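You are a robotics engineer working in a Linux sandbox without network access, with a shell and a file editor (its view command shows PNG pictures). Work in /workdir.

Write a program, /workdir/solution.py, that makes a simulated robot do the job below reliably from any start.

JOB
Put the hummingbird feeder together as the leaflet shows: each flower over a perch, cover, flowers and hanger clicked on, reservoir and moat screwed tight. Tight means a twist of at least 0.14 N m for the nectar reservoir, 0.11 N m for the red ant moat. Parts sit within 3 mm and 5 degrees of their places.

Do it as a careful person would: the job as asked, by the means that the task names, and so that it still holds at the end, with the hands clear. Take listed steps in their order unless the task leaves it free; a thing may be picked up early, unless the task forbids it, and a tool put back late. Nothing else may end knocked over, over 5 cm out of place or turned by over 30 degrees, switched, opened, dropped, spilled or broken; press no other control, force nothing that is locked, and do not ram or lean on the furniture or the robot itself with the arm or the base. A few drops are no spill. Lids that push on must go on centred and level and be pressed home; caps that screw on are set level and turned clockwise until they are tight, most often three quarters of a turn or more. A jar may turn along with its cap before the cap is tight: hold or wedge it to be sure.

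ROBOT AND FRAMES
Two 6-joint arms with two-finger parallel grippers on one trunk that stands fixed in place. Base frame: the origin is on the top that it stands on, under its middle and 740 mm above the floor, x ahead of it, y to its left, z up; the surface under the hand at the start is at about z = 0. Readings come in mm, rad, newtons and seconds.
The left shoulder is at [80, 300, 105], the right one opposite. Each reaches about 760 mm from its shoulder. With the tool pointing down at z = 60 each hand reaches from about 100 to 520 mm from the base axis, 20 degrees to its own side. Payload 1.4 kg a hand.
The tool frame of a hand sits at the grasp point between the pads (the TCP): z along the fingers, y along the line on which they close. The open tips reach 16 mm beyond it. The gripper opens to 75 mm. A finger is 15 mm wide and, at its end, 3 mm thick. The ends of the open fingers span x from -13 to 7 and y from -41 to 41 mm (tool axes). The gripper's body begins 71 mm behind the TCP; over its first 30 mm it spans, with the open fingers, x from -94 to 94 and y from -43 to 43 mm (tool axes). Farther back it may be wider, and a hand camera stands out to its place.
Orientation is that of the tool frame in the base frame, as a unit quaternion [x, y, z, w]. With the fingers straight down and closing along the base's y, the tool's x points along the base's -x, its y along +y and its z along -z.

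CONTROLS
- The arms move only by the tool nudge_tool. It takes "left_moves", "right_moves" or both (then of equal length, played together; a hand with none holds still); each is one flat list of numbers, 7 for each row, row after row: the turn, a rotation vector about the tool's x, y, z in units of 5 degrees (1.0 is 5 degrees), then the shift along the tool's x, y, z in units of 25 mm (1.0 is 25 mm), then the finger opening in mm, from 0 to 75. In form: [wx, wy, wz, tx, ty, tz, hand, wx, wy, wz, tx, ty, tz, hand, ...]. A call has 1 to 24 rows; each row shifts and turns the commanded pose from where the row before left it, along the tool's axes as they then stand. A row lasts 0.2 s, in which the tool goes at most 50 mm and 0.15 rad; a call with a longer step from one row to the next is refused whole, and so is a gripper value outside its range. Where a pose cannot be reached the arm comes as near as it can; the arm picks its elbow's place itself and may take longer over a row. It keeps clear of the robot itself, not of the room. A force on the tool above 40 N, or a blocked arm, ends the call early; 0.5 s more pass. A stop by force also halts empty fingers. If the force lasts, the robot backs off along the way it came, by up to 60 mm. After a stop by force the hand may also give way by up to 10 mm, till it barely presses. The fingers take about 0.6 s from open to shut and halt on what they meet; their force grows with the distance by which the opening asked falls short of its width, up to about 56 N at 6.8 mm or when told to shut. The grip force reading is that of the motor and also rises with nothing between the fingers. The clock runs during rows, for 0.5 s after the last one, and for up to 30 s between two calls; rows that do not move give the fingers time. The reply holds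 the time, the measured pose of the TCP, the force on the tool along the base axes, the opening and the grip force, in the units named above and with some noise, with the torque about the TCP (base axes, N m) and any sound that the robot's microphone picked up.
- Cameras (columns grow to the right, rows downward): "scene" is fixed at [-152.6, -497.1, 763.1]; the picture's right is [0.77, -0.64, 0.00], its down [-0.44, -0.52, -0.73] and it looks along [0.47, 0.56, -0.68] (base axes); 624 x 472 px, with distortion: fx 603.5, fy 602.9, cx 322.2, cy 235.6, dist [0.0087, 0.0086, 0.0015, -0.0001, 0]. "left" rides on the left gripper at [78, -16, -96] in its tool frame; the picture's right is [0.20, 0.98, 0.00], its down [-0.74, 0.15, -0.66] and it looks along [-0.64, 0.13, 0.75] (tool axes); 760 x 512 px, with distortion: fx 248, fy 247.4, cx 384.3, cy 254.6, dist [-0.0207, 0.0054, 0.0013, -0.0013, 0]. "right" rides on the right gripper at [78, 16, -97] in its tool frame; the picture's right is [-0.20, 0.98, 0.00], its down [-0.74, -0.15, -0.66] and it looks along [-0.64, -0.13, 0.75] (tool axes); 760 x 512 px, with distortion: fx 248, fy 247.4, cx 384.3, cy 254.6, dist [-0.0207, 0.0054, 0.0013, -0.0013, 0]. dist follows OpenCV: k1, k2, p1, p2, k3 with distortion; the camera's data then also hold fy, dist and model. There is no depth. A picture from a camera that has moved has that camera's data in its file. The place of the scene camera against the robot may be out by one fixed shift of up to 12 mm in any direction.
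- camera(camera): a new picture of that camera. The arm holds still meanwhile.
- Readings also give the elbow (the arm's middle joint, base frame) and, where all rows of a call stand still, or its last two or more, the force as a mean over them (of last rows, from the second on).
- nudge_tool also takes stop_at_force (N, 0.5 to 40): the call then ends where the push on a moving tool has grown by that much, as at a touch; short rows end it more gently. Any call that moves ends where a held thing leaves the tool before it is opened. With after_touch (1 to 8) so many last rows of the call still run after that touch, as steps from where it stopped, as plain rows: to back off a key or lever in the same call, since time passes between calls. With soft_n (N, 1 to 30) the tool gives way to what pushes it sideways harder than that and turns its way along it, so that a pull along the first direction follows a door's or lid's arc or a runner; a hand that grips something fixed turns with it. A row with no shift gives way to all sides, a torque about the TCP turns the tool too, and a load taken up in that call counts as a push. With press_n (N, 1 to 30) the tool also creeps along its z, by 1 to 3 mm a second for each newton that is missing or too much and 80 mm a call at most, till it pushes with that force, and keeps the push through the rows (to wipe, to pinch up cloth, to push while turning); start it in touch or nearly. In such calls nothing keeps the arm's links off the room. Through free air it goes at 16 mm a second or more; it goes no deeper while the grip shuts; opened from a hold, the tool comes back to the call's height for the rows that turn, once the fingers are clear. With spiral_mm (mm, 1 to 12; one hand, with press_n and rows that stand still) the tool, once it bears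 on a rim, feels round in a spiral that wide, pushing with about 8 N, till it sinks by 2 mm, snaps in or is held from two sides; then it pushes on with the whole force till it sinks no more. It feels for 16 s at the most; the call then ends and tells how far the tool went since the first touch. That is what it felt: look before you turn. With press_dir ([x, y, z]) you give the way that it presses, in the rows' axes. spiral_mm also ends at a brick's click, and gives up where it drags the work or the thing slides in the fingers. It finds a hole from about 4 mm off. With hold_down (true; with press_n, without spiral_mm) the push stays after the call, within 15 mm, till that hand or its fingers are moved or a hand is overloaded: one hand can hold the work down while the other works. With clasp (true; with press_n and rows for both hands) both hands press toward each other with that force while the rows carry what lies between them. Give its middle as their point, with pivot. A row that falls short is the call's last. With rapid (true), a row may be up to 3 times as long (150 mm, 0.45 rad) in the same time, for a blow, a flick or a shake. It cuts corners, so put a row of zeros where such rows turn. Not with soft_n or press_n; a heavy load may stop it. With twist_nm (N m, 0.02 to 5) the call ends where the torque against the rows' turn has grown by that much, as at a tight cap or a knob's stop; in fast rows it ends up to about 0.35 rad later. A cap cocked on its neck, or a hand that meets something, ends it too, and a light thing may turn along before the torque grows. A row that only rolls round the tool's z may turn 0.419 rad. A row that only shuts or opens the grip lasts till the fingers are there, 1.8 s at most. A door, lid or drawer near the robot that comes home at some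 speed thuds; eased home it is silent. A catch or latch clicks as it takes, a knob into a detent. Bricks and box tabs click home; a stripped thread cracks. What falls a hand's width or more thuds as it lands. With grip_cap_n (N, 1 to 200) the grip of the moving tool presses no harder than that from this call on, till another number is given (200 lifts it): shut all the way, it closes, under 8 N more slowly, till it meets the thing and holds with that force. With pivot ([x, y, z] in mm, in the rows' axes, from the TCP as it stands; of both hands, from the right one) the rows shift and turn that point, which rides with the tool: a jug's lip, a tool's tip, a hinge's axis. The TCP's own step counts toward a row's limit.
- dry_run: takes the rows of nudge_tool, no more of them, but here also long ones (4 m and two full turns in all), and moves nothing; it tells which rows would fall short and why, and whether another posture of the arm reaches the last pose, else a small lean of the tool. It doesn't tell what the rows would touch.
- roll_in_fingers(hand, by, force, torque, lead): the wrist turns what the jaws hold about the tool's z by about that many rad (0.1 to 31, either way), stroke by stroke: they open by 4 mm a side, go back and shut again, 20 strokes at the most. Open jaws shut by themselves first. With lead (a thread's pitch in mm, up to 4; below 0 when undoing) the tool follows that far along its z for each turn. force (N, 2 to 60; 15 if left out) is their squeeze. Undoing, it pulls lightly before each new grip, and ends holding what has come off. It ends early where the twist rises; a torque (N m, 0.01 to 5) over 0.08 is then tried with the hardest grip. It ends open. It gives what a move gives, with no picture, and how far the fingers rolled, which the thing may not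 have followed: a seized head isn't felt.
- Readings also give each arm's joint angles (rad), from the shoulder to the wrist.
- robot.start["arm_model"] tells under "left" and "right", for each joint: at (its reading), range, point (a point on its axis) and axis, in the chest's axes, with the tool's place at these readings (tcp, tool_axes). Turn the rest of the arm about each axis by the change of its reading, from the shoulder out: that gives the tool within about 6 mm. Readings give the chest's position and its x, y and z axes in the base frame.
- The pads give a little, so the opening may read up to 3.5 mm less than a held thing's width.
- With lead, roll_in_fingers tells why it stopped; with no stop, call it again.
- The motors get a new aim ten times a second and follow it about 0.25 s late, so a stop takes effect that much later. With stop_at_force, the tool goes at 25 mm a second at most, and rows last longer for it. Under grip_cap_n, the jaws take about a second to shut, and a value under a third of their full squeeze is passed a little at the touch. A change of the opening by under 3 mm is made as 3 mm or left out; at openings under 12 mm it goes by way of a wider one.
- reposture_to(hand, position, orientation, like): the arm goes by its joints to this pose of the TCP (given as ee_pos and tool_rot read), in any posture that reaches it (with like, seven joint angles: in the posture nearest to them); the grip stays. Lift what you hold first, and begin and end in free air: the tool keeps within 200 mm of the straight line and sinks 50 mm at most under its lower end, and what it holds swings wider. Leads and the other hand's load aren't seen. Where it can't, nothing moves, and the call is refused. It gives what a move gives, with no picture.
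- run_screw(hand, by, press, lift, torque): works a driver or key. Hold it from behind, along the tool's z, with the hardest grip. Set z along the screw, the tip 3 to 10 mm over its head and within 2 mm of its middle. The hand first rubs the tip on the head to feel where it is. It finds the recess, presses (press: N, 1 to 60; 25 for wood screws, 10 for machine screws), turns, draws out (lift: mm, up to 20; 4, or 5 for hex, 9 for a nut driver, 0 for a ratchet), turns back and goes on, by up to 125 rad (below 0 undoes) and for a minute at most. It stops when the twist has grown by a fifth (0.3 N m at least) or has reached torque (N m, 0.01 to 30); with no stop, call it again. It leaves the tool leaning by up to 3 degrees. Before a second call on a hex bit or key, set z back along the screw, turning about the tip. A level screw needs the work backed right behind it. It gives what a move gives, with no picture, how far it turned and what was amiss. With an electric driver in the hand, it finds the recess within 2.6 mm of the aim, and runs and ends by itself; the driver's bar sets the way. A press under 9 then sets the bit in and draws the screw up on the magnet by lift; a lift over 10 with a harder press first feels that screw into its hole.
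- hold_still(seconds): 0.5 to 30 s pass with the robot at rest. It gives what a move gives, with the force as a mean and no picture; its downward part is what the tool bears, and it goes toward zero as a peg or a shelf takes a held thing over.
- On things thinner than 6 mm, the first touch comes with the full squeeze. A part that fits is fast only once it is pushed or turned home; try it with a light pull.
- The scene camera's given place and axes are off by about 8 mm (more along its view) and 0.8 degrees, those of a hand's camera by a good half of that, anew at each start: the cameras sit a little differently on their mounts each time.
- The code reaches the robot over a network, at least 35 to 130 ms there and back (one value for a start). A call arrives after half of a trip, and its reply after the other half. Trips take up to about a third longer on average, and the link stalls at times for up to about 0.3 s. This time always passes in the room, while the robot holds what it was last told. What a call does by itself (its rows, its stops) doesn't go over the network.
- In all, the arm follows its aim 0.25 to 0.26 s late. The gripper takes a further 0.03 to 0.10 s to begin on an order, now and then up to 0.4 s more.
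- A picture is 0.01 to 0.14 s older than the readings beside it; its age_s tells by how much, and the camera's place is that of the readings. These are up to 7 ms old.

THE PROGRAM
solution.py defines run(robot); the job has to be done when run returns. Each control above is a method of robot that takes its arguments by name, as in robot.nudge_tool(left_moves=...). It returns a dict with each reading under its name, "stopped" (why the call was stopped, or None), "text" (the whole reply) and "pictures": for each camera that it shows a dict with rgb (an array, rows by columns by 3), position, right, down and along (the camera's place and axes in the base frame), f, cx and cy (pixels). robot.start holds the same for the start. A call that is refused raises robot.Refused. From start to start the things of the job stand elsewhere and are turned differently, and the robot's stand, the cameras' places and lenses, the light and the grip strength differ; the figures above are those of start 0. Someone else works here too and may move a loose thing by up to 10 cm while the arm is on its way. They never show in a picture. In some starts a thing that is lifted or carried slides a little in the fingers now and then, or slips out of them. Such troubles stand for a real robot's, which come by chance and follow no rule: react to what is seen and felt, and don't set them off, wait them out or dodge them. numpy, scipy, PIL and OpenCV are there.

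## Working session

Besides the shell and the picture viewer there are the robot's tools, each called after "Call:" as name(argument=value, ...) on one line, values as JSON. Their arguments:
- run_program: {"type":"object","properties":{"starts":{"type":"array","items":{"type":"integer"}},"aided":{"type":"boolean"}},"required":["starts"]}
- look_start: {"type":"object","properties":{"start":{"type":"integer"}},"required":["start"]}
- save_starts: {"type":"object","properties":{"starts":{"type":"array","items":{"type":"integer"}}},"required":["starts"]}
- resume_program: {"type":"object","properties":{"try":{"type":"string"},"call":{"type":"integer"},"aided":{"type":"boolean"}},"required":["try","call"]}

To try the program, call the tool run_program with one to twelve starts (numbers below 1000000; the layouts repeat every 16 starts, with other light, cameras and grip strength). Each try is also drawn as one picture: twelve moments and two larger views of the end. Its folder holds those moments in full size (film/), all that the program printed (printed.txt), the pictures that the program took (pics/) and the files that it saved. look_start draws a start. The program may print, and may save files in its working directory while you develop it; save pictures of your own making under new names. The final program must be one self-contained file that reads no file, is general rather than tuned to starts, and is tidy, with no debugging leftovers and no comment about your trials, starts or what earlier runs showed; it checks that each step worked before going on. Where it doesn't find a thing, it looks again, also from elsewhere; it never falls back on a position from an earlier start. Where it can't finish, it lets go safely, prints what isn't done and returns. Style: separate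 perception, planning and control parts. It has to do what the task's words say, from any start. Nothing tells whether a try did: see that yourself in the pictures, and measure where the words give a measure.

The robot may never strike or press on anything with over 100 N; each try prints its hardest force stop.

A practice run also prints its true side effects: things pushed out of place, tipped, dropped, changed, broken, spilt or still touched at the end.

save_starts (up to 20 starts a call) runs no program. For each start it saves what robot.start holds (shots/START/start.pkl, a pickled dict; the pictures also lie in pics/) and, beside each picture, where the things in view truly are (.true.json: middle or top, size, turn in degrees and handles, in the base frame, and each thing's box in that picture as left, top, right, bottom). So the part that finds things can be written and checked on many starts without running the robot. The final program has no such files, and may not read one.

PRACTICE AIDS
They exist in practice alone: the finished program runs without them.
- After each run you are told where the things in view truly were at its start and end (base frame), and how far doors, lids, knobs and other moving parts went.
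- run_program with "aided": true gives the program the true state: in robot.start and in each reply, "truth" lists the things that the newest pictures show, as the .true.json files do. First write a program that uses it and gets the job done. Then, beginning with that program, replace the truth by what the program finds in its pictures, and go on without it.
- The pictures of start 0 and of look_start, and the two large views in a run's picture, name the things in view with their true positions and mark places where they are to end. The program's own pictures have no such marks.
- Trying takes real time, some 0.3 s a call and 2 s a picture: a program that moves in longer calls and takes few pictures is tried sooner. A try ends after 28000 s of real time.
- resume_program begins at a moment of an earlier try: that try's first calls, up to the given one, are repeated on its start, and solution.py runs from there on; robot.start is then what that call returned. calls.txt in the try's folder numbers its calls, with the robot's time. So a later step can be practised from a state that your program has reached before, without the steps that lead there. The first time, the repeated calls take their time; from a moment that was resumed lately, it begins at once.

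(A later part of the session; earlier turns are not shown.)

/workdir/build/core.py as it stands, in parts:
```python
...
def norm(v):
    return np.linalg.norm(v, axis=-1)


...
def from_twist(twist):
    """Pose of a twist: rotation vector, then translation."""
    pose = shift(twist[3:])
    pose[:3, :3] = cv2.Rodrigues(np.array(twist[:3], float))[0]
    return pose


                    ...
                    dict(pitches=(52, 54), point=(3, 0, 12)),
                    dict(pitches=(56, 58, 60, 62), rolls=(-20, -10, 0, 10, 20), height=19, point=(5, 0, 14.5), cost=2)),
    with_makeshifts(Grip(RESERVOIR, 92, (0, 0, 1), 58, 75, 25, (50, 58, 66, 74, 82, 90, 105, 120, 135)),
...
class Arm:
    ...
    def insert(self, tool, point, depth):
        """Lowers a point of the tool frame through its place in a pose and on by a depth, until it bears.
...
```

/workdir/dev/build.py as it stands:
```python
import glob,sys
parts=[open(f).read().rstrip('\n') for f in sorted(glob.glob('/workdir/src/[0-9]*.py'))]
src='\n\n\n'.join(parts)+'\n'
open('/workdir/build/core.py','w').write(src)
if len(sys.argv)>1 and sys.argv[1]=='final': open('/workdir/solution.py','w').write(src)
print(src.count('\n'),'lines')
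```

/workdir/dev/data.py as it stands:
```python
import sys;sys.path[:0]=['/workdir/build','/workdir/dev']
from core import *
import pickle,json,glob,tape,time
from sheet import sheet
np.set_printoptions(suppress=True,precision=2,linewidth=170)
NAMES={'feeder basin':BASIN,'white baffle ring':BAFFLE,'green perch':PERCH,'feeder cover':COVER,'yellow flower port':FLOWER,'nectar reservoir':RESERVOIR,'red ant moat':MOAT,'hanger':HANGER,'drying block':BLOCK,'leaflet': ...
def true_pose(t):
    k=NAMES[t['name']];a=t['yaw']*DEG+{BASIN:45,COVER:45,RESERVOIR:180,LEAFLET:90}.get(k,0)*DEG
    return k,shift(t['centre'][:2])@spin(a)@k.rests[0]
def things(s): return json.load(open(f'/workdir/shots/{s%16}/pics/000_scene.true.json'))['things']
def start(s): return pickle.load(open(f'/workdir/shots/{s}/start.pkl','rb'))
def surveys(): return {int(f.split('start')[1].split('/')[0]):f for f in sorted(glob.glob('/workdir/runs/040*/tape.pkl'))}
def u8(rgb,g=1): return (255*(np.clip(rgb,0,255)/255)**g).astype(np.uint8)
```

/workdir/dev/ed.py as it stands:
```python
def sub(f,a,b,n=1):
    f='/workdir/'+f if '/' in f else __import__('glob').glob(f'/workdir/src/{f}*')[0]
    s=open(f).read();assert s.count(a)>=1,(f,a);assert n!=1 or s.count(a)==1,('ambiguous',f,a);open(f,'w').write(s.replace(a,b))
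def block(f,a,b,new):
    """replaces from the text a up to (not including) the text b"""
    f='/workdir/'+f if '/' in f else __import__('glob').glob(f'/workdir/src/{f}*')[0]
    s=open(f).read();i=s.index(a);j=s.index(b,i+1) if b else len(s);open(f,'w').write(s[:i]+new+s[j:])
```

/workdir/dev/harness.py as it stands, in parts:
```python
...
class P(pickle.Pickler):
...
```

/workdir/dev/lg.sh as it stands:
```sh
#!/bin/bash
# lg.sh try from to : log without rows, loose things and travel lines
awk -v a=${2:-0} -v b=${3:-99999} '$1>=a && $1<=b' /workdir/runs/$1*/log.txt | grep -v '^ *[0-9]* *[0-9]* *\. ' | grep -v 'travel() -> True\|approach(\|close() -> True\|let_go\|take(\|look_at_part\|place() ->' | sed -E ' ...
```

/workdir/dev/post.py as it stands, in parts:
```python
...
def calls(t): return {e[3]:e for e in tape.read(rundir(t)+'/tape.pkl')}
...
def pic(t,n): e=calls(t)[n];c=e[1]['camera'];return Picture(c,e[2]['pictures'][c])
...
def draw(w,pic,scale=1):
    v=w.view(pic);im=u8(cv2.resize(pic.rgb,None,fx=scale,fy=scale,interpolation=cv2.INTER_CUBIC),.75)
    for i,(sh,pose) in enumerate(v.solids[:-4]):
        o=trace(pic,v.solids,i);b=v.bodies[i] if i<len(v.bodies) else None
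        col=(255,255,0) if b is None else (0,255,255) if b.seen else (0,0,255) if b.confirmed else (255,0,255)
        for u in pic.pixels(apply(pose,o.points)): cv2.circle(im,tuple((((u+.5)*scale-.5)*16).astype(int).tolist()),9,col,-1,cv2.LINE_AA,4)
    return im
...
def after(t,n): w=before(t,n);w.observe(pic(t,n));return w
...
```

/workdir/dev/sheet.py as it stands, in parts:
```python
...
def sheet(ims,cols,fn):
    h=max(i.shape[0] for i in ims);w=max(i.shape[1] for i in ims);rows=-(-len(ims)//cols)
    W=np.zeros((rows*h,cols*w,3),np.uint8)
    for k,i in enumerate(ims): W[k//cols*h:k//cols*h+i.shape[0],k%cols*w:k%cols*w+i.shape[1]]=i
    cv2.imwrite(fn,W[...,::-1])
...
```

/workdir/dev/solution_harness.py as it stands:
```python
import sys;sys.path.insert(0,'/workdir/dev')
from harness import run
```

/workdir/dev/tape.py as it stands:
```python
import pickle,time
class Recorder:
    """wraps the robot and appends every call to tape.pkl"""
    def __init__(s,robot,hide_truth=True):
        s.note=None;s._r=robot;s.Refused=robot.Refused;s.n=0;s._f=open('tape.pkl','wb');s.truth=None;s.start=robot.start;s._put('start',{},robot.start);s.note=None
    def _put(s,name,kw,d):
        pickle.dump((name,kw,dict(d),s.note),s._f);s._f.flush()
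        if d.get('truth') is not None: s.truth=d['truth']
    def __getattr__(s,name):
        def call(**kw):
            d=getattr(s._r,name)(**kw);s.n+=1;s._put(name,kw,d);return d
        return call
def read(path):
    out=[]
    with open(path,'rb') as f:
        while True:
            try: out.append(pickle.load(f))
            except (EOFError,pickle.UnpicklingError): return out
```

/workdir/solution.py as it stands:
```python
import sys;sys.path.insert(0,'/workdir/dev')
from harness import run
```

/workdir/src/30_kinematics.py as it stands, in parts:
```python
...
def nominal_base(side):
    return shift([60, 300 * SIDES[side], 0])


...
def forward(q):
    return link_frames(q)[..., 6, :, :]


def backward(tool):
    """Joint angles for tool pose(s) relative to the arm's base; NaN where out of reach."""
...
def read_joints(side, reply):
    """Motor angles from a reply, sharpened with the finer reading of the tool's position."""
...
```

```bash
cd /workdir/dev; python3 - <<'E'
from ed import *
sub('65','dict(pitches=(56, 58, 60, 62), rolls=(-20, -10, 0, 10, 20), height=19, point=(5, 0, 14.5), cost=2)','dict(pitches=(56, 59), rolls=(-31, -20, 0, 20, 31), height=18.5, point=(4.5, 0, 14), cost=2)')
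E
cd ..; python3 dev/build.py; export OMP_NUM_THREADS=1; (timeout 560 python3 dev/mock.py 11,3,14,9,12,15,5,13 > /tmp/m1.txt 2>&1 & timeout 560 python3 dev/mock.py 0,1,2,4,6,7,8,10 > /tmp/m2.txt 2>&1; wait); cat /tmp/m1.txt /tmp/m2.txt | cut -c1-620
```

```text
2866 lines
/workdir/dev/mock.py:60: RuntimeWarning: invalid value encountered in arccos
  tilt=lambda m:f'{m.side[0].upper()}{np.arccos(-m.tool[2,2])/DEG:.0f}'
L11 53s calls 528 pics 129 sim 1204s worst (np.float64(9.5), 526, 'right') site [310.  10.] {'travel': 40, 'pick': 8, 'place': 1}
   bas:L0 vL0 baf:L0 >L0 cov:L0 >L0 per:R10 >R10 per:R0 >R0 per:R10 >R10 per:R36 vR36 STOW flo:R0 vR0 per:L0 >L0 flo:R0 >R0 flo:R0 >R0 flo:R20 >R20 flo:R56 vR56 flo:Lnan >L0 res:R17 >R82 topL20 moa:R52 vR52 moa:R28 >R28 topL32 han:R33 >R68 topR28
L3 53s calls 536 pics 129 sim 1227s worst (np.float64(11.4), 498, 'right') site [280. -15.] {'travel': 40, 'pick': 8, 'place': 1}
   bas:R0 vR0 baf:R10 >R10 cov:L0 >L0 per:R20 >R20 per:L30 >L30 per:R0 vR0 per:R0 >R0 per:L20 vL20 per:L0 >L0 flo:R0 >R0 flo:R10 >R10 flo:R20 >R20 flo:R20 >R20 res:R15 vR0 res:R32 >R58 topR20 moa:R43 >R43 topR32 han:R15 vR15 han:L33 >L68 topL28
L14 59s calls 571 pics 141 sim 1279s worst (np.float64(9.3), 163, 'right') site [285. -15.] {'travel': 43, 'pick': 11, 'place': 1}
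   bas:R0 vR0 baf:R0 >R0 cov:L10 >L10 per:R20 >R20 per:L10 vL10 per:L0 >L0 per:R20 vR20 per:Rnan >R0 per:R20 vR20 STOW han:R25 vR25 per:L10 >L10 flo:R0 >R0 flo:R28 >R28 flo:R36 vR36 flo:R0 >R0 flo:R49 vR49 flo:R0 >R0 res:R21 >R75 topR20 moa:R55 vR55 moa:R28 >R28 topR32 han:R33 >R68 topR28
L9 61s calls 336 pics 170 sim 768s worst (np.float64(16.4), 140, 'right') site [305.  70.] {'travel': 26, 'pick': 4, 'place': 0}
   bas:L0 vL0 baf:L10 >L10 cov:L10 >L10 per:R10 >R10 per:L0 >L0 per:R10 >R10 STOW flo:L0 vL0 per:R36 >R36 flo:L0 >L0 flo:L0 >L0 flo:L20 >L20
   ! 16 Trying again: no flower in sight.
   ! 1 Giving up: no flower in sight. Not done: flower, reservoir, moat, hanger.
L12 55s calls 495 pics 120 sim 1142s worst (np.float64(6.7), 452, 'right') site [315. -10.] {'travel': 44, 'pick': 6, 'place': 0}
   bas:R0 vR0 baf:R0 >R0 cov:L0 >L0 per:R10 >R10 per:L20 >L20 per:R20 >R20 per:R30 vR30 per:L10 >L10 flo:R0 >R0 flo:R10 >R10 flo:R10 >R10 flo:R20 >R20 res:R0 >R90 STOW han:R17 vR17 topR20 moa:R43 >R43 topR42 han:R25 >R76 topR28
L15 70s calls 552 pics 133 sim 1262s worst (np.float64(13.4), 174, 'left') site [280.  60.] {'travel': 53, 'pick': 11, 'place': 2}
   bas:L0 vL0 baf:L10 >L10 cov:L0 >L0 per:R36 >R36 per:R10 vR10 per:L0 >L0 per:L20 vL20 per:R0 >R0 per:L30 vL30 STOW flo:L0 vL0 per:L10 >L10 flo:L0 >L0 flo:L0 >L0 flo:L0 >L0 flo:R10 >R10 res:L40 >L50 topL15 moa:R36 >R36 topL24 han:L14 vL14 han:R33 >R68 topL28
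L5 50s calls 251 pics 150 sim 596s worst (np.float64(14.6), 215, 'right') site [290. -10.] {'travel': 19, 'pick': 3, 'place': 0}
   bas:L0 vL0 baf:L0 >L0 cov:L10 >L10 per:L20 >L20 per:L20 >L20 per:R30 vR30 per:R0 >R0
   ! 16 Trying again: no perch in sight.
   ! 1 Giving up: no perch in sight. Not done: perch, flower, reservoir, moat, hanger.
L13 49s calls 500 pics 121 sim 1125s worst (np.float64(10.0), 349, 'right') site [290.  25.] {'travel': 37, 'pick': 8, 'place': 0}
   bas:L0 vL0 baf:L20 >L20 cov:L0 >L0 per:R0 >R0 per:R0 >R0 per:L28 >L28 per:L30 vL30 per:L0 >L0 flo:L0 >L0 flo:R0 >R0 flo:R10 >R10 flo:R10 >R10 res:L16 >L74 STOW han:L1 vL1 topL20 moa:R43 >R43 topL32 han:L29 >L76 topL28
/workdir/dev/mock.py:60: RuntimeWarning: invalid value encountered in arccos
  tilt=lambda m:f'{m.side[0].upper()}{np.arccos(-m.tool[2,2])/DEG:.0f}'
L0 55s calls 524 pics 125 sim 1209s worst (np.float64(8.9), 388, 'right') site [270.  10.] {'travel': 42, 'pick': 9, 'place': 0}
   STOW res:R0 vR0 bas:L0 vL0 baf:L20 >L20 cov:L0 >L0 per:L0 >L0 per:R28 >R28 per:L30 vL30 per:L10 >L10 per:R36 vR36 per:R0 >R0 flo:L0 >L0 flo:R0 >R0 flo:L10 >L10 flo:R10 >R10 res:R22 >R74 topL20 moa:R28 >R28 topL28 han:R17 >R84 topR28
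L1 48s calls 547 pics 133 sim 1238s worst (np.float64(9.8), 410, 'right') site [290.  25.] {'travel': 36, 'pick': 8, 'place': 1}
   bas:L0 vL0 baf:L20 >L20 cov:L0 >L0 per:R10 >R10 per:R0 vR0 per:L10 >L10 per:L10 vL10 per:L0 >L0 per:L20 vL20 STOW flo:L0 vL0 per:R0 >R0 flo:L0 >L0 flo:L0 >L0 flo:R0 >R0 flo:L20 >L20 res:R21 vR15 res:R40 >R50 topL20 moa:R28 >R28 topL32 han:L33 >L68 topL28
L2 48s calls 524 pics 129 sim 1169s worst (np.float64(12.0), 308, 'left') site [285.  60.] {'travel': 35, 'pick': 8, 'place': 0}
   STOW cov:L0 vL0 bas:R0 vR0 baf:R10 >R10 cov:L0 >L0 per:L10 >L10 per:L0 >L0 per:R20 vR20 per:R10 >R10 per:R20 vR20 per:R10 >R10 flo:L0 >L0 flo:L10 >L10 flo:R10 >R10 flo:R20 >R20 res:R40 >R50 STOW han:R23 vR23 topL15 moa:R28 >R28 topL24 han:R29 >R76 topL28
L4 59s calls 522 pics 128 sim 1202s worst (np.float64(8.1), 520, 'right') site [265.  -5.] {'travel': 46, 'pick': 8, 'place': 0}
   STOW res:R17 vR8 bas:L0 vL0 baf:L10 >L10 cov:L20 >L20 per:R0 >R0 per:R20 >R20 per:L10 vL10 per:L0 >L0 STOW flo:R0 vR0 per:L10 >L10 flo:L0 >L0 flo:R0 >R0 flo:R0 >R0 flo:R20 >R20 res:R16 >R74 STOW han:R25 vR25 topR20 moa:R28 >R28 topL36 han:R33 >R68 topR28
L6 64s calls 350 pics 174 sim 811s worst (np.float64(10.3), 37, 'left') site [295. -25.] {'travel': 29, 'pick': 5, 'place': 0}
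   bas:R0 vR0 baf:L30 >L30 cov:L0 >L0 per:R10 >R10 per:L30 >L30 per:R20 vR20 per:R0 >R0 per:L36 vL36 per:Lnan >L0 flo:R0 >R0 flo:L0 >L0 flo:R20 >R20
   ! 16 Trying again: no flower in sight.
   ! 1 Giving up: no flower in sight. Not done: flower, reservoir, moat, hanger.
L7 46s calls 503 pics 121 sim 1145s worst (np.float64(11.2), 459, 'right') site [285.   0.] {'travel': 33, 'pick': 9, 'place': 0}
   bas:L0 vL0 baf:R0 >R0 cov:L0 >L0 per:R10 >R10 per:L36 >L36 per:L20 vL20 per:L0 >L0 per:R10 vR10 per:R0 >R0 flo:R0 >R0 flo:R0 >R0 flo:R10 >R10 flo:R20 >R20 res:R21 >R75 topL20 moa:R28 >R28 topR32 han:R29 >R76 topL28
L8 43s calls 509 pics 125 sim 1124s worst (np.float64(6.4), 492, 'left') site [300. -10.] {'travel': 30, 'pick': 9, 'place': 0}
   STOW per:L0 vL0 STOW res:L15 vL15 bas:L0 vL0 baf:L0 >L0 cov:L0 >L0 per:L10 >L10 per:L0 >L0 per:L36 >L36 per:L28 vL28 per:R0 >R0 flo:R0 >R0 flo:R0 >R0 flo:L0 >L0 flo:R28 >R28 res:L35 >L58 topR20 moa:R43 >R43 topR32 han:L17 >L92 topR28
L10 53s calls 511 pics 121 sim 1169s worst (np.float64(10.9), 372, 'right') site [280.  35.] {'travel': 41, 'pick': 8, 'place': 0}
   bas:L0 vL0 baf:L10 >L10 cov:L0 >L0 per:R10 >R10 per:L30 >L30 per:L20 vL20 per:L10 >L10 per:R28 vR28 per:Rnan >R0 flo:R0 >R0 flo:L10 >L10 flo:R20 >R20 flo:R20 >R20 res:L28 >L66 topL20 moa:R36 >R36 topL28 han:L25 >L76 topL28
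```

```bash
cd /workdir; echo '{"setbacks":7}' > dev/limit.json; cp dev/solution_harness.py solution.py; python3 dev/build.py
```

```text
2866 lines
```

Call:
run_program(starts=[1,3,9,11], aided=true)

```text
start 1: the program ran to its end; ended at 382 s after 178 calls; force stops 0; side effects: hb perch2 is still touched; picture: runs/050_start1/film.png
truly, at the start (base frame, mm): feeder basin middle [371.0, 39.0, 13.0], turned 85.0 degrees; white baffle ring middle [202.0, 350.0, 9.0], turned 52.0 degrees; green perch middle [262.0, 474.0, 10.0], turned 130.0 degrees; green perch middle [197.0, 209.0, 10.0], turned -141.0 degrees; green perch middle [276.0, -252.0, 10.0], turned -179.0 degrees; green perch middle [293.0, -110.0, 10.0], turned 149.0 degrees; feeder cover middle [357.0, 274.0, 15.0], turned 6.0 degrees; yellow flower port middle [423.0, 160.0, 11.0], turned -155.0 degrees; yellow flower port middle [115.0, -177.0, 11.0], turned 41.0 degrees; yellow flower port middle [471.0, -306.0, 11.0], turned 128.0 degrees; yellow flower port middle [231.0, 132.0, 11.0], turned 110.0 degrees; nectar reservoir middle [402.0, -343.0, 28.0], turned -103.0 degrees; red ant moat middle [481.0, -220.0, 20.0], turned -100.0 degrees; hanger middle [483.0, 250.0, 8.0], turned -97.0 degrees; drying block middle [460.0, -100.0, 13.0], turned -90.0 degrees; leaflet middle [664.0, 70.0, 133.0], turned -90.0 degrees
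truly, at the end (base frame, mm): feeder basin middle [294.0, 26.0, 13.0], turned 90.0 degrees; white baffle ring middle [294.0, 26.0, 13.0], turned -79.0 degrees; green perch middle [262.0, 474.0, 10.0], turned 130.0 degrees; green perch middle [197.0, 209.0, 10.0], turned -141.0 degrees; green perch middle [365.0, 98.0, 42.0], turned 44.0 degrees; green perch middle [363.0, -43.0, 14.0], turned -45.0 degrees; feeder cover middle [294.0, 26.0, 34.0], turned -90.0 degrees; yellow flower port middle [423.0, 160.0, 11.0], turned -155.0 degrees; yellow flower port middle [115.0, -177.0, 11.0], turned 41.0 degrees; yellow flower port middle [471.0, -306.0, 11.0], turned 128.0 degrees; yellow flower port middle [231.0, 132.0, 11.0], turned 110.0 degrees; nectar reservoir middle [402.0, -343.0, 28.0], turned -103.0 degrees; red ant moat middle [481.0, -220.0, 20.0], turned -100.0 degrees; hanger middle [483.0, 250.0, 8.0], turned -97.0 degrees; drying block middle [460.0, -100.0, 13.0], turned -90.0 degrees; leaflet middle [664.0, 70.0, 133.0], turned -90.0 degrees
[164] the perch or the feeder has shifted. [168] the perch or the feeder has shifted. [170] the perch or the feeder has shifted. [172] the perch or the feeder has shifted. [174] the perch or the feeder has shifted. [176] the perch or the feeder has shifted. [178] the perch or the feeder has shifted. ENOUGH
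calls 178 pics 50 clock 382 real 258 cpu 65

start 3: the program ran to its end; ended at 1219 s after 675 calls; force stops 0; side effects: none; picture: runs/050_start3/film.png
truly, at the start (base frame, mm): feeder basin middle [263.0, -73.0, 13.0], turned 61.0 degrees; white baffle ring middle [501.0, -208.0, 9.0], turned 172.0 degrees; green perch middle [224.0, 364.0, 10.0], turned 14.0 degrees; green perch middle [179.0, 188.0, 10.0], turned 50.0 degrees; green perch middle [401.0, -391.0, 10.0], turned 128.0 degrees; green perch middle [309.0, -529.0, 10.0], turned 42.0 degrees; feeder cover middle [407.0, 154.0, 15.0], turned 107.0 degrees; yellow flower port middle [255.0, -304.0, 11.0], turned 51.0 degrees; yellow flower port middle [177.0, -404.0, 11.0], turned 18.0 degrees; yellow flower port middle [314.0, -251.0, 11.0], turned 108.0 degrees; yellow flower port middle [481.0, -19.0, 11.0], turned -14.0 degrees; nectar reservoir middle [489.0, -365.0, 29.0], turned 84.0 degrees; red ant moat middle [623.0, -413.0, 20.0], turned 161.0 degrees; hanger middle [460.0, -89.0, 8.0], turned 117.0 degrees; drying block middle [460.0, -300.0, 13.0], turned -90.0 degrees; leaflet middle [664.0, -130.0, 133.0], turned -90.0 degrees
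truly, at the end (base frame, mm): feeder basin middle [292.0, -16.0, 13.0], turned 91.0 degrees; white baffle ring middle [292.0, -15.0, 13.0], turned -22.0 degrees; green perch middle [224.0, -86.0, 14.0], turned -134.0 degrees; green perch middle [360.0, 55.0, 14.0], turned 46.0 degrees; green perch middle [221.0, 52.0, 14.0], turned 136.0 degrees; green perch middle [362.0, -83.0, 14.0], turned -44.0 degrees; feeder cover middle [292.0, -16.0, 34.0], turned 92.0 degrees; yellow flower port middle [328.0, -49.0, 41.0], turned 148.0 degrees; yellow flower port middle [177.0, -404.0, 11.0], turned 18.0 degrees; yellow flower port middle [256.0, 18.0, 41.0], turned 176.0 degrees; yellow flower port middle [258.0, -51.0, 41.0], turned 3.0 degrees; nectar reservoir middle [489.0, -365.0, 29.0], turned 84.0 degrees; red ant moat middle [623.0, -413.0, 20.0], turned 161.0 degrees; hanger middle [460.0, -89.0, 8.0], turned 117.0 degrees; drying block middle [460.0, -300.0, 13.0], turned -90.0 degrees; leaflet middle [664.0, -130.0, 133.0], turned -90.0 degrees
[89] the cover lies otherwise than was thought. [196] the perch wouldn't go onto its seat. ENOUGH
calls 675 pics 141 clock 1219 real 906 cpu 145

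start 9: the program ran to its end; ended at 1530 s after 722 calls; force stops 0; side effects: none; picture: runs/050_start9/film.png
truly, at the start (base frame, mm): feeder basin middle [350.0, 70.0, 13.0], turned -90.0 degrees; white baffle ring middle [348.0, 521.0, 9.0], turned 178.0 degrees; green perch middle [177.0, 113.0, 10.0], turned -166.0 degrees; green perch middle [496.0, 301.0, 10.0], turned -30.0 degrees; green perch middle [107.0, -53.0, 10.0], turned 43.0 degrees; green perch middle [379.0, -227.0, 10.0], turned -69.0 degrees; feeder cover middle [236.0, 318.0, 15.0], turned 58.0 degrees; yellow flower port middle [453.0, 176.0, 11.0], turned 81.0 degrees; yellow flower port middle [514.0, 107.0, 11.0], turned -37.0 degrees; yellow flower port middle [203.0, -1.0, 11.0], turned -108.0 degrees; nectar reservoir middle [321.0, -82.0, 29.0], turned 82.0 degrees; red ant moat middle [541.0, -280.0, 20.0], turned 37.0 degrees; hanger middle [620.0, 431.0, 8.0], turned 54.0 degrees; drying block middle [439.0, -98.0, 13.0], turned -87.0 degrees; leaflet middle [664.0, 70.0, 133.0], turned -90.0 degrees
truly, at the end (base frame, mm): feeder basin middle [318.0, 79.0, 13.0], turned -18.0 degrees; green perch middle [273.0, 166.0, 14.0], turned 117.0 degrees; green perch middle [362.0, -8.0, 14.0], turned -63.0 degrees; green perch middle [405.0, 124.0, 14.0], turned 27.0 degrees; green perch middle [231.0, 34.0, 14.0], turned -153.0 degrees; feeder cover middle [318.0, 79.0, 34.0], turned -18.0 degrees; yellow flower port middle [295.0, 123.0, 41.0], turned 47.0 degrees; yellow flower port middle [361.0, 101.0, 42.0], turned -52.0 degrees; yellow flower port middle [274.0, 57.0, 42.0], turned -145.0 degrees; yellow flower port middle [340.0, 35.0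, 41.0], turned 65.0 degrees; nectar reservoir middle [318.0, 79.0, 107.0], turned 81.0 degrees; red ant moat middle [318.0, 79.0, 189.0], turned 91.0 degrees; hanger middle [318.0, 79.0, 229.0], turned 165.0 degrees; drying block middle [439.0, -98.0, 13.0], turned -87.0 degrees
[41] the basin didn't show plainly. [635] the hanger didn't show plainly. [658] stopped in row 2 (right hand): the held thing left the tool; the commanded pose is now the measured one. [695] the fingers missed the hanger. [720] The feeder is put together. 
calls 722 pics 152 clock 1530 real 1070 cpu 191

start 11: the program ran to its end; ended at 399 s after 209 calls; force stops 2, the hardest at 42 N; side effects: none; picture: runs/050_start11/film.png
truly, at the start (base frame, mm): feeder basin middle [369.0, 10.0, 13.0], turned -28.0 degrees; white baffle ring middle [136.0, -48.0, 9.0], turned -1.0 degrees; green perch middle [292.0, -274.0, 10.0], turned -11.0 degrees; green perch middle [195.0, 101.0, 10.0], turned 140.0 degrees; green perch middle [651.0, -447.0, 10.0], turned -18.0 degrees; green perch middle [397.0, -372.0, 10.0], turned -35.0 degrees; feeder cover middle [310.0, 235.0, 15.0], turned -127.0 degrees; yellow flower port middle [238.0, -95.0, 11.0], turned 41.0 degrees; yellow flower port middle [400.0, -250.0, 11.0], turned -39.0 degrees; yellow flower port middle [760.0, -203.0, 11.0], turned -137.0 degrees; yellow flower port middle [558.0, -518.0, 11.0], turned -69.0 degrees; nectar reservoir middle [541.0, -329.0, 29.0], turned -169.0 degrees; red ant moat middle [731.0, -283.0, 20.0], turned 36.0 degrees; hanger middle [416.0, -154.0, 8.0], turned -40.0 degrees; drying block middle [608.0, -170.0, 13.0], turned -45.0 degrees; leaflet middle [631.0, 87.0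, 133.0], turned -46.0 degrees
truly, at the end (base frame, mm): feeder basin middle [311.0, 6.0, 13.0], turned -179.0 degrees; white baffle ring middle [312.0, 6.0, 13.0], turned -103.0 degrees; green perch middle [379.0, 76.0, 14.0], turned 46.0 degrees; green perch middle [651.0, -447.0, 10.0], turned -18.0 degrees; green perch middle [241.0, 74.0, 14.0], turned 136.0 degrees; feeder cover middle [311.0, 6.0, 34.0], turned 1.0 degrees; yellow flower port middle [238.0, -95.0, 11.0], turned 41.0 degrees; yellow flower port middle [400.0, -250.0, 11.0], turned -39.0 degrees; yellow flower port middle [760.0, -203.0, 11.0], turned -137.0 degrees; yellow flower port middle [558.0, -518.0, 11.0], turned -69.0 degrees; nectar reservoir middle [541.0, -329.0, 29.0], turned -169.0 degrees; red ant moat middle [731.0, -283.0, 20.0], turned 36.0 degrees; hanger middle [416.0, -154.0, 8.0], turned -40.0 degrees; drying block middle [608.0, -170.0, 13.0], turned -45.0 degrees; leaflet middle [631.0, 87.0, 133.0], turned -46.0 degrees
[76] the cover lies otherwise than was thought. [199] the right arm fell 32 mm short. [200] stopped in row 3 (right hand): the force on the tool passed its limit at 42 N (the readings are from after the stop); the commanded pose is now the measured one. [201] the right arm fell 45 mm short. [203] the perch isn't where it was. [208] the right arm fell 21 mm short. [209] stopped in row 3 (right hand): the force on the tool passed its limit at 40 N (the readings are from after the stop); the commanded pose is now the measured one. ENOUGH
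calls 209 pics 53 clock 398 real 282 cpu 61
```

```bash
cd /workdir; bash dev/lg.sh 050_start1/ 2>/dev/null | head -0; ls runs | grep 050; sed -i 's#/workdir/runs/$1\*/log.txt#$( [ -d /workdir/runs/$1 ] \&\& echo /workdir/runs/$1 || echo /workdir/runs/$1* )/log.txt#' dev/lg.sh; bash dev/lg.sh 050_start1 145 171 | grep -v '== CK'; echo; bash dev/lg.sh 050_start11 180 209 | grep -v '== CK'; awk '$1>=194 && $1<=201' runs/050_start11/log.txt | grep ' \. ' | cut -c1-110
```

```text
050_start1
050_start11
050_start3
050_start9
147 LOOK right 
147 pick() -> [left tilt10 at[161 -101 21] c0.5 b[] gNone] 
153 LOOK left 
157 LOOK left perH[3.1 -0.5 4.8] 
157 put_on(perch perch@[151 -100 46] [left tilt4 at[351 91 19] c0.6 b[] g0])
162 LOOK left perH[-1.9 -2.3 5.7] bafF! 
164 LOOK right perH[-1.8 -1.9 4.8] 
164 SETBACK the perch or the feeder has shifted
164 PRINT Trying again: the perch or the feeder has shifted.
164 put_on(perch perch@[357 97 48] [left tilt4 at[351 92 18] c0.7 b[] g0])
168 LOOK left perH[-2.8 -2.4 5.5] bafF! 
168 SETBACK the perch or the feeder has shifted
168 PRINT Trying again: the perch or the feeder has shifted.
168 put_on(perch perch@[358 98 45] [left tilt4 at[351 92 18] c0.7 b[] g0])
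170 LOOK left perH[-2.5 -2 6 ] bafF! 
170 SETBACK the perch or the feeder has shifted
170 PRINT Trying again: the perch or the feeder has shifted.
170 put_on(perch perch@[358 98 47] [left tilt4 at[351 93 18] c0.7 b[] g0])

180 LOOK right perH[0.6 -0.7 -1 ] 
188 lower() -> -0.84 
188 press(perch perch@[373 80 13])
196 LOOK right perF~[0.6 -1.2 -0 ] 
196 examine(perch perch@[373 80 13]) -> True 
196 search()
198 LOOK right 
198 pick() -> [right tilt28 at[624 -442 20] c9.8 b[] gNone] 
199 SETBACK the right arm fell 32 mm short
199 PRINT Trying again: the right arm fell 32 mm short.
199 pick() -> [right tilt28 at[624 -442 20] c9.8 b[] gNone] 
200 SETBACK stopped in row 3 (right hand): the force on the tool passed its limit at 42 N (the readings are from after the stop); the commanded pose is now the measured o
200 PRINT Trying again: stopped in row 3 (right hand): the force on the tool passed its limit at 42 N (the readings are from after the stop); the commanded pose is now th
200 pick() -> [right tilt28 at[624 -442 20] c9.8 b[] gNone] 
201 SETBACK the right arm fell 45 mm short
201 PRINT Trying again: the right arm fell 45 mm short.
201 pick() -> [right tilt28 at[624 -442 20] c9.8 b[] gNone] 
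203 LOOK right 
203 SETBACK the perch isn't where it was
203 PRINT Trying again: the perch isn't where it was.
203 search()
205 LOOK right 
205 search()
207 LOOK right 
207 pick() -> [right tilt28 at[623 -439 20] c9.8 b[] gNone] 
208 SETBACK the right arm fell 21 mm short
208 PRINT Trying again: the right arm fell 21 mm short.
208 pick() -> [right tilt28 at[623 -439 20] c9.8 b[] gNone] 
209 SETBACK stopped in row 3 (right hand): the force on the tool passed its limit at 40 N (the readings are from after the stop); the commanded pose is now the measured o
209 PRINT Trying again: stopped in row 3 (right hand): the force on the tool passed its limit at 40 N (the readings are from after the stop); the commanded pose is now th
 194    368     . r 3r F[ 0.1  0.2 -0.8] Tz0.01 w31.6 z29.0
 195    370     . r 8r F[1.5 3.  0.9] Tz0.00 w31.6 z72.3
 197    375     . r 17r F[4.5 0.2 2.6] Tz0.02 w31.6 z194.2
 199    379      . r 9r F[-2.3  1.2 -0.5] Tz-0.02 w31.6 z63.5
 200    380      . r 4r F[-2.6  0.5 -3.3] Tz0.02 w31.6 z35.4 STOP stopped in row 3 (right hand): the force on 
 201    383      . r 7r F[ 4.6 -1.3  1.1] Tz0.00 w31.6 z71.0
```

```bash
cd /workdir; bash dev/lg.sh 050_start3 80 700 | grep  'lower\|examine\|SETB\|put_on\|press_again' | cut -c1-100 | awk '{printf "%s | ", $0} END {print ""}' | sed 's/@\[[^]]*\]//g; s/ c[0-9.]* b\[\] g[0-9]*//g'
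```

```text
80 lower() -> -0.68  | 85 examine(baffle baffle) -> True  | 89 SETBACK the cover lies otherwise than was thought | 95 put_on(cover cover [left tilt1 at[278 -15 49]]) | 108 lower() -> -1.43  | 117 examine(cover cover) -> True  | 127 put_on(perch perch [right tilt21 at[339 -74 23]]) | 171 lower() -> 14.18  | 181 lower() -> 13.40  | 192 lower() -> -0.03  | 196 SETBACK the perch wouldn't go onto its seat | 204 put_on(perch perch [right tilt11 at[342 -78 24]]) | 218 lower() -> 4.11  | 226 examine(perch perch) -> True  | 236 put_on(perch perch [left tilt31 at[344 43 24]]) | 248 lower() -> 0.17  | 256 examine(perch perch) -> True  | 270 lower() -> -0.67  | 283 put_on(perch perch [right tilt0 at[223 39 26]]) | 296 lower() -> 8.64  | 309 lower() -> 12.90  | 319 lower() -> -1.35  | 327 examine(perch perch) -> True  | 342 lower() -> -0.39  | 352 put_on(perch perch [left tilt0 at[224 -80 26]]) | 375 lower() -> 12.78  | 388 lower() -> -0.90  | 396 examine(perch perch) -> True  | 396 == CK a flower | 406 put_on(flower flower [right tilt1 at[249 15 59]]) | 418 lower() -> 0.32  | 418 press(flower flower) | 426 == CK a flower | 426 examine(flower flower) -> True  | 426 == CK a flower | 432 put_on(flower flower [right tilt10 at[317 -51 58]]) | 441 lower() -> 3.85  | 455 lower() -> 0.22  | 455 press(flower flower) | 463 == CK a flower | 463 examine(flower flower) -> True  | 463 == CK a flower | 472 put_on(flower flower [right tilt21 at[248 -55 58]]) | 484 lower() -> -1.74  | 484 press(flower flower) | 498 == CK a flower | 498 examine(flower flower) -> True  | 498 press_again(flower flower) | 505 press(flower flower) | 519 == CK a flower | 519 examine(flower flower) -> True  | 519 press_again(flower flower) | 524 press(flower flower) | 538 == CK a flower | 538 examine(flower flower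) -> True  | 538 press_again(flower flower) | 543 press(flower flower) | 557 == CK a flower | 557 examine(flower flower) -> True  | 557 press_again(flower flower) | 563 press(flower flower) | 577 == CK a flower | 577 examine(flower flower) -> True  | 577 press_again(flower flower) | 582 press(flower flower) | 596 == CK a flower | 596 examine(flower flower) -> True  | 596 press_again(flower flower) | 601 press(flower flower) | 615 == CK a flower | 615 examine(flower flower) -> True  | 615 press_again(flower flower) | 622 press(flower flower) | 636 == CK a flower | 636 examine(flower flower) -> True  | 636 press_again(flower flower) | 642 press(flower flower) | 656 == CK a flower | 656 examine(flower flower) -> True  | 656 press_again(flower flower) | 661 press(flower flower) | 675 == CK a flower | 
```

```bash
cd /workdir; export OMP_NUM_THREADS=1; cat > /tmp/c.py <<'E'
import sys;sys.path.insert(0,'/workdir/dev')
from post import *
np.set_printoptions(precision=1)
c=calls('050_start11')
for n in range(197,210):
    name,kw,d,_=c[n]
    if name=='nudge_tool':
        q=read_joints('right',d);rows=np.reshape(kw['right_moves'],(-1,7));P=forward(read_joints('right',c[n-1][2]) if c[n-1][0]!='camera' else read_joints('right',c[n-2][2]));Q=[]
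        for r in rows: P=P@from_twist(r[:6]*ROW_UNITS);Q.append(backward(P))
        print(n,d['right_ee_pos'],q/DEG,'asked',Q[-1]/DEG,(nominal_base('right')@P)[:3,3],d['right_wrist_force'],d['stopped'] and 'STOP', [k for k in kw if k!='right_moves'])
print(c[200][2]['text'][:600])
sheet([draw(after('050_start11',n),pic('050_start11',n)) for n in(198,203)],2) if 0 else None
E
python3 /tmp/c.py; cat dev/sheet.py; ls runs/050_start11/film | head -20
```

```text
197 [569.5, -371.4, 194.2] [-8.3 36.2 45.2 62.8  0.4  6. ] asked [-8.4 35.9 45.6 61.9  0.7  6.4] [ 571.3 -372.5  195.6] [4.5, 0.2, 2.6] None []
199 [636.2, -451.8, 63.5] [-16.   62.4  27.6  56.3  -6.1  -5.8] asked [-16.   62.9  27.1  57.6  -6.7  -6.3] [ 632.9 -448.9   59.3] [-2.3, 1.2, -0.5] None []
200 [620.7, -446.5, 35.4] [-15.9  65.5  26.   60.9  -6.5  -7.4] asked [-16.1   nan   nan   nan  -7.5  -7.7] [ 631.2 -447.9   61.9] [-2.6, 0.5, -3.3] STOP []
201 [635.8, -451.2, 71.0] [-16.2  60.9  29.1  55.6  -6.9  -6.5] asked [-16.1   nan   nan   nan  -7.1  -6.7] [ 635.3 -450.1   65.8] [4.6, -1.3, 1.1] None []
202 [628.2, -448.0, 50.6] [-16.   64.2  25.9  59.4  -6.7  -6.8] asked [-15.9   nan   nan   nan  -6.   -7.6] [ 630.2 -450.6   58.7] [-31.1, 8.8, -10.6] None []
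204 [438.5, -390.4, 220.3] [-14.6  15.   66.7  72.   -2.2   1.8] asked [-14.8  13.9  67.8  70.4  -2.    2.1] [ 439.6 -392.5  223.6] [2.5, -1.6, 1.4] None []
206 [506.6, -217.4, 181.9] [ 8.6 20.6 70.7 55.4 -6.4 -5.1] asked [ 8.8 20.5 71.1 55.4 -7.3 -5.7] [ 504.8 -214.   180.4] [1.2, 0.1, 1.5] None []
208 [647.4, -450.0, 92.4] [-15.8  62.6  22.4  57.1  -7.3  -7.4] asked [-16.1  63.1  25.5  58.8  -7.3  -7.4] [ 632.5 -448.9   65.4] [-5.4, 1.4, 20.4] None []
209 [629.1, -445.3, 49.6] [-15.8  64.2  26.1  59.2  -7.1  -7.6] asked [-15.8  63.3  25.9  58.7  -6.2  -7.4] [ 631.5 -448.8   60.6] [0.7, 0.0, -0.6] STOP []
clock: 380.5
left_ee_pos: [266.4, 306.4, 186.0]
left_tool_rot: [0.009, 0.99, 0.008, 0.14]
left_wrist_force: [-0.5, -0.5, 0.0]
left_wrist_torque: [0.0, -0.03, -0.03]
left_grip_width: 58.1
left_grasp_force: 0.0
left_joint angles: [-0.017, -0.305, 0.0, 1.826, 1.34, 1.58, -0.037]
left_elbow: [-0.1, 298.9, 357.0]
right_ee_pos: [620.7, -446.5, 35.4]
right_tool_rot: [0.058, 0.968, 0.006, 0.244]
right_wrist_force: [-2.6, 0.5, -3.3]
right_wrist_torque: [-0.01, 0.06, 0.02]
right_grip_width: 31.6
right_grasp_force: 0.1
right_joint angles: [-0.278, 1.143, 0.0, 0.454, 1.063, 1.457, -0.129]
right_elbow: [31
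import sys;sys.path.insert(0,'/workdir/dev')
from lib1 import *
import cv2
def proj(pic,P):
    R=np.array([pic['right'],pic['down'],pic['along']]);c=(np.atleast_2d(P)-pic['position'])@R.T
    K=np.array([[pic['f'],0,pic['cx']],[0,pic['fy'],pic['cy']],[0,0,1]])
    return cv2.projectPoints(c.astype(float),np.zeros(3),np.zeros(3),K,np.array(pic['dist'],float))[0][:,0]
def sheet(ims,cols,fn):
    h=max(i.shape[0] for i in ims);w=max(i.shape[1] for i in ims);rows=-(-len(ims)//cols)
    W=np.zeros((rows*h,cols*w,3),np.uint8)
    for k,i in enumerate(ims): W[k//cols*h:k//cols*h+i.shape[0],k%cols*w:k%cols*w+i.shape[1]]=i
    cv2.imwrite(fn,W[...,::-1])
def crop(rgb,c,half,size,gamma=1):
    s=size/(2*half);M=np.array([[-s,0,size/2+s*c[0]],[0,-s,size/2+s*c[1]]],float)
    o=cv2.warpAffine(rgb,M,(size,size),flags=cv2.INTER_CUBIC)
    return (255*(o/255.)**gamma).astype(np.uint8)
def lookat(pic,P,halfmm,size,gamma=0.7):
    P=np.array(P,float);a=P-pic['position'];D=np.linalg.norm(a);a/=D
    r=np.cross(-np.array(pic['down']),a);r=-r/np.linalg.norm(r);r=np.cross(a,pic['down']);r/=np.linalg.norm(r);dn=np.cross(a,r)
    g=(np.arange(size)-size/2+.5)/size*2*halfmm
    X=P+g[None,:,None]*r+g[:,None,None]*dn
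    R=np.array([pic['right'],pic['down'],pic['along']]);c=(X-pic['position'])@R.T
    x=c[...,0]/c[...,2];y=c[...,1]/c[...,2];k1,k2,p1,p2,k3=pic['dist'];r2=x*x+y*y;k=1+k1*r2+k2*r2*r2
    u=pic['f']*(x*k+2*p1*x*y+p2*(r2+2*x*x))+pic['cx'];v=pic['fy']*(y*k+p1*(r2+2*y*y)+2*p2*x*y)+pic['cy']
    o=cv2.remap(pic['rgb'],u.astype(np.float32),v.astype(np.float32),cv2.INTER_CUBIC)
    return (255*(o/255.)**gamma).astype(np.uint8)
00_0s.png
01_25s.png
02_60s.png
03_80s.png
04_105s.png
05_127s.png
06_164s.png
07_196s.png
08_232s.png
09_274s.png
10_345s.png
11_399s.png
```

```bash
cd /workdir; export OMP_NUM_THREADS=1; cat > /tmp/c.py <<'E'
import sys;sys.path.insert(0,'/workdir/dev')
from post import *
np.set_printoptions(precision=1)
rows_=[]
for t in('050_start9','050_start3','050_start1','043_start0','043_start2','049_start11','050_start11'):
    c=calls(t);last=None
    for n in sorted(c):
        name,kw,d,_=c[n]
        if name=='nudge_tool' and last:
            side='left' if 'left_moves' in kw else 'right';q=read_joints(side,d);q0=read_joints(side,last);P=forward(q0)
            for r in np.reshape(kw[side+'_moves'],(-1,7)): P=P@from_twist(r[:6]*ROW_UNITS)
            if q[2]<50*DEG: rows_.append((round(q[2]/DEG),round(q0[2]/DEG),round(norm((P-forward(q))[:3,3]),1),round(norm(np.array(d[side+'_wrist_force'])))))
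        if name!='camera': last=d
print(sorted(rows_))
E
python3 /tmp/c.py | sed 's/np.float64//g; s/[(), ]\+/ /g' | cut -c1-2500
```

```text
Traceback (most recent call last):
  File "/tmp/c.py", line 6, in <module>
    c=calls(t);last=None
  File "/workdir/dev/post.py", line 10, in calls
    def calls(t): return {e[3]:e for e in tape.read(rundir(t)+'/tape.pkl')}
                                          ~~~~~~~~~^^^^^^^^^^^^^^^^^^^^^^^
  File "/workdir/dev/tape.py", line 15, in read
    with open(path,'rb') as f:
         ~~~~^^^^^^^^^^^
FileNotFoundError: [Errno 2] No such file or directory: '/workdir/runs/049_start11/tape.pkl'
```

```bash
cd /workdir; export OMP_NUM_THREADS=1; sed -i "s/'049_start11',//" /tmp/c.py; python3 /tmp/c.py | sed 's/np.float64//g; s/), (/|/g; s/[(), ]\+/ /g' | cut -c1-2500
```

```text
[ 22 71 30.7 21|26 22 11.9 1|26 28 28.6 4|26 29 8.8 34|28 45 6.0 3|29 26 5.3 5|41 74 2.9 5|44 48 4.2 4|45 48 2.7 5|47 55 2.6 2|47 58 4.9 3|47 62 2.8 1|48 49 2.1 2|48 49 3.6 5|48 55 1.8 5|48 59 1.5 3|49 47 5.4 6|49 59 2.1 5|49 89 3.9 6|49 104 3.8 6 ]
```

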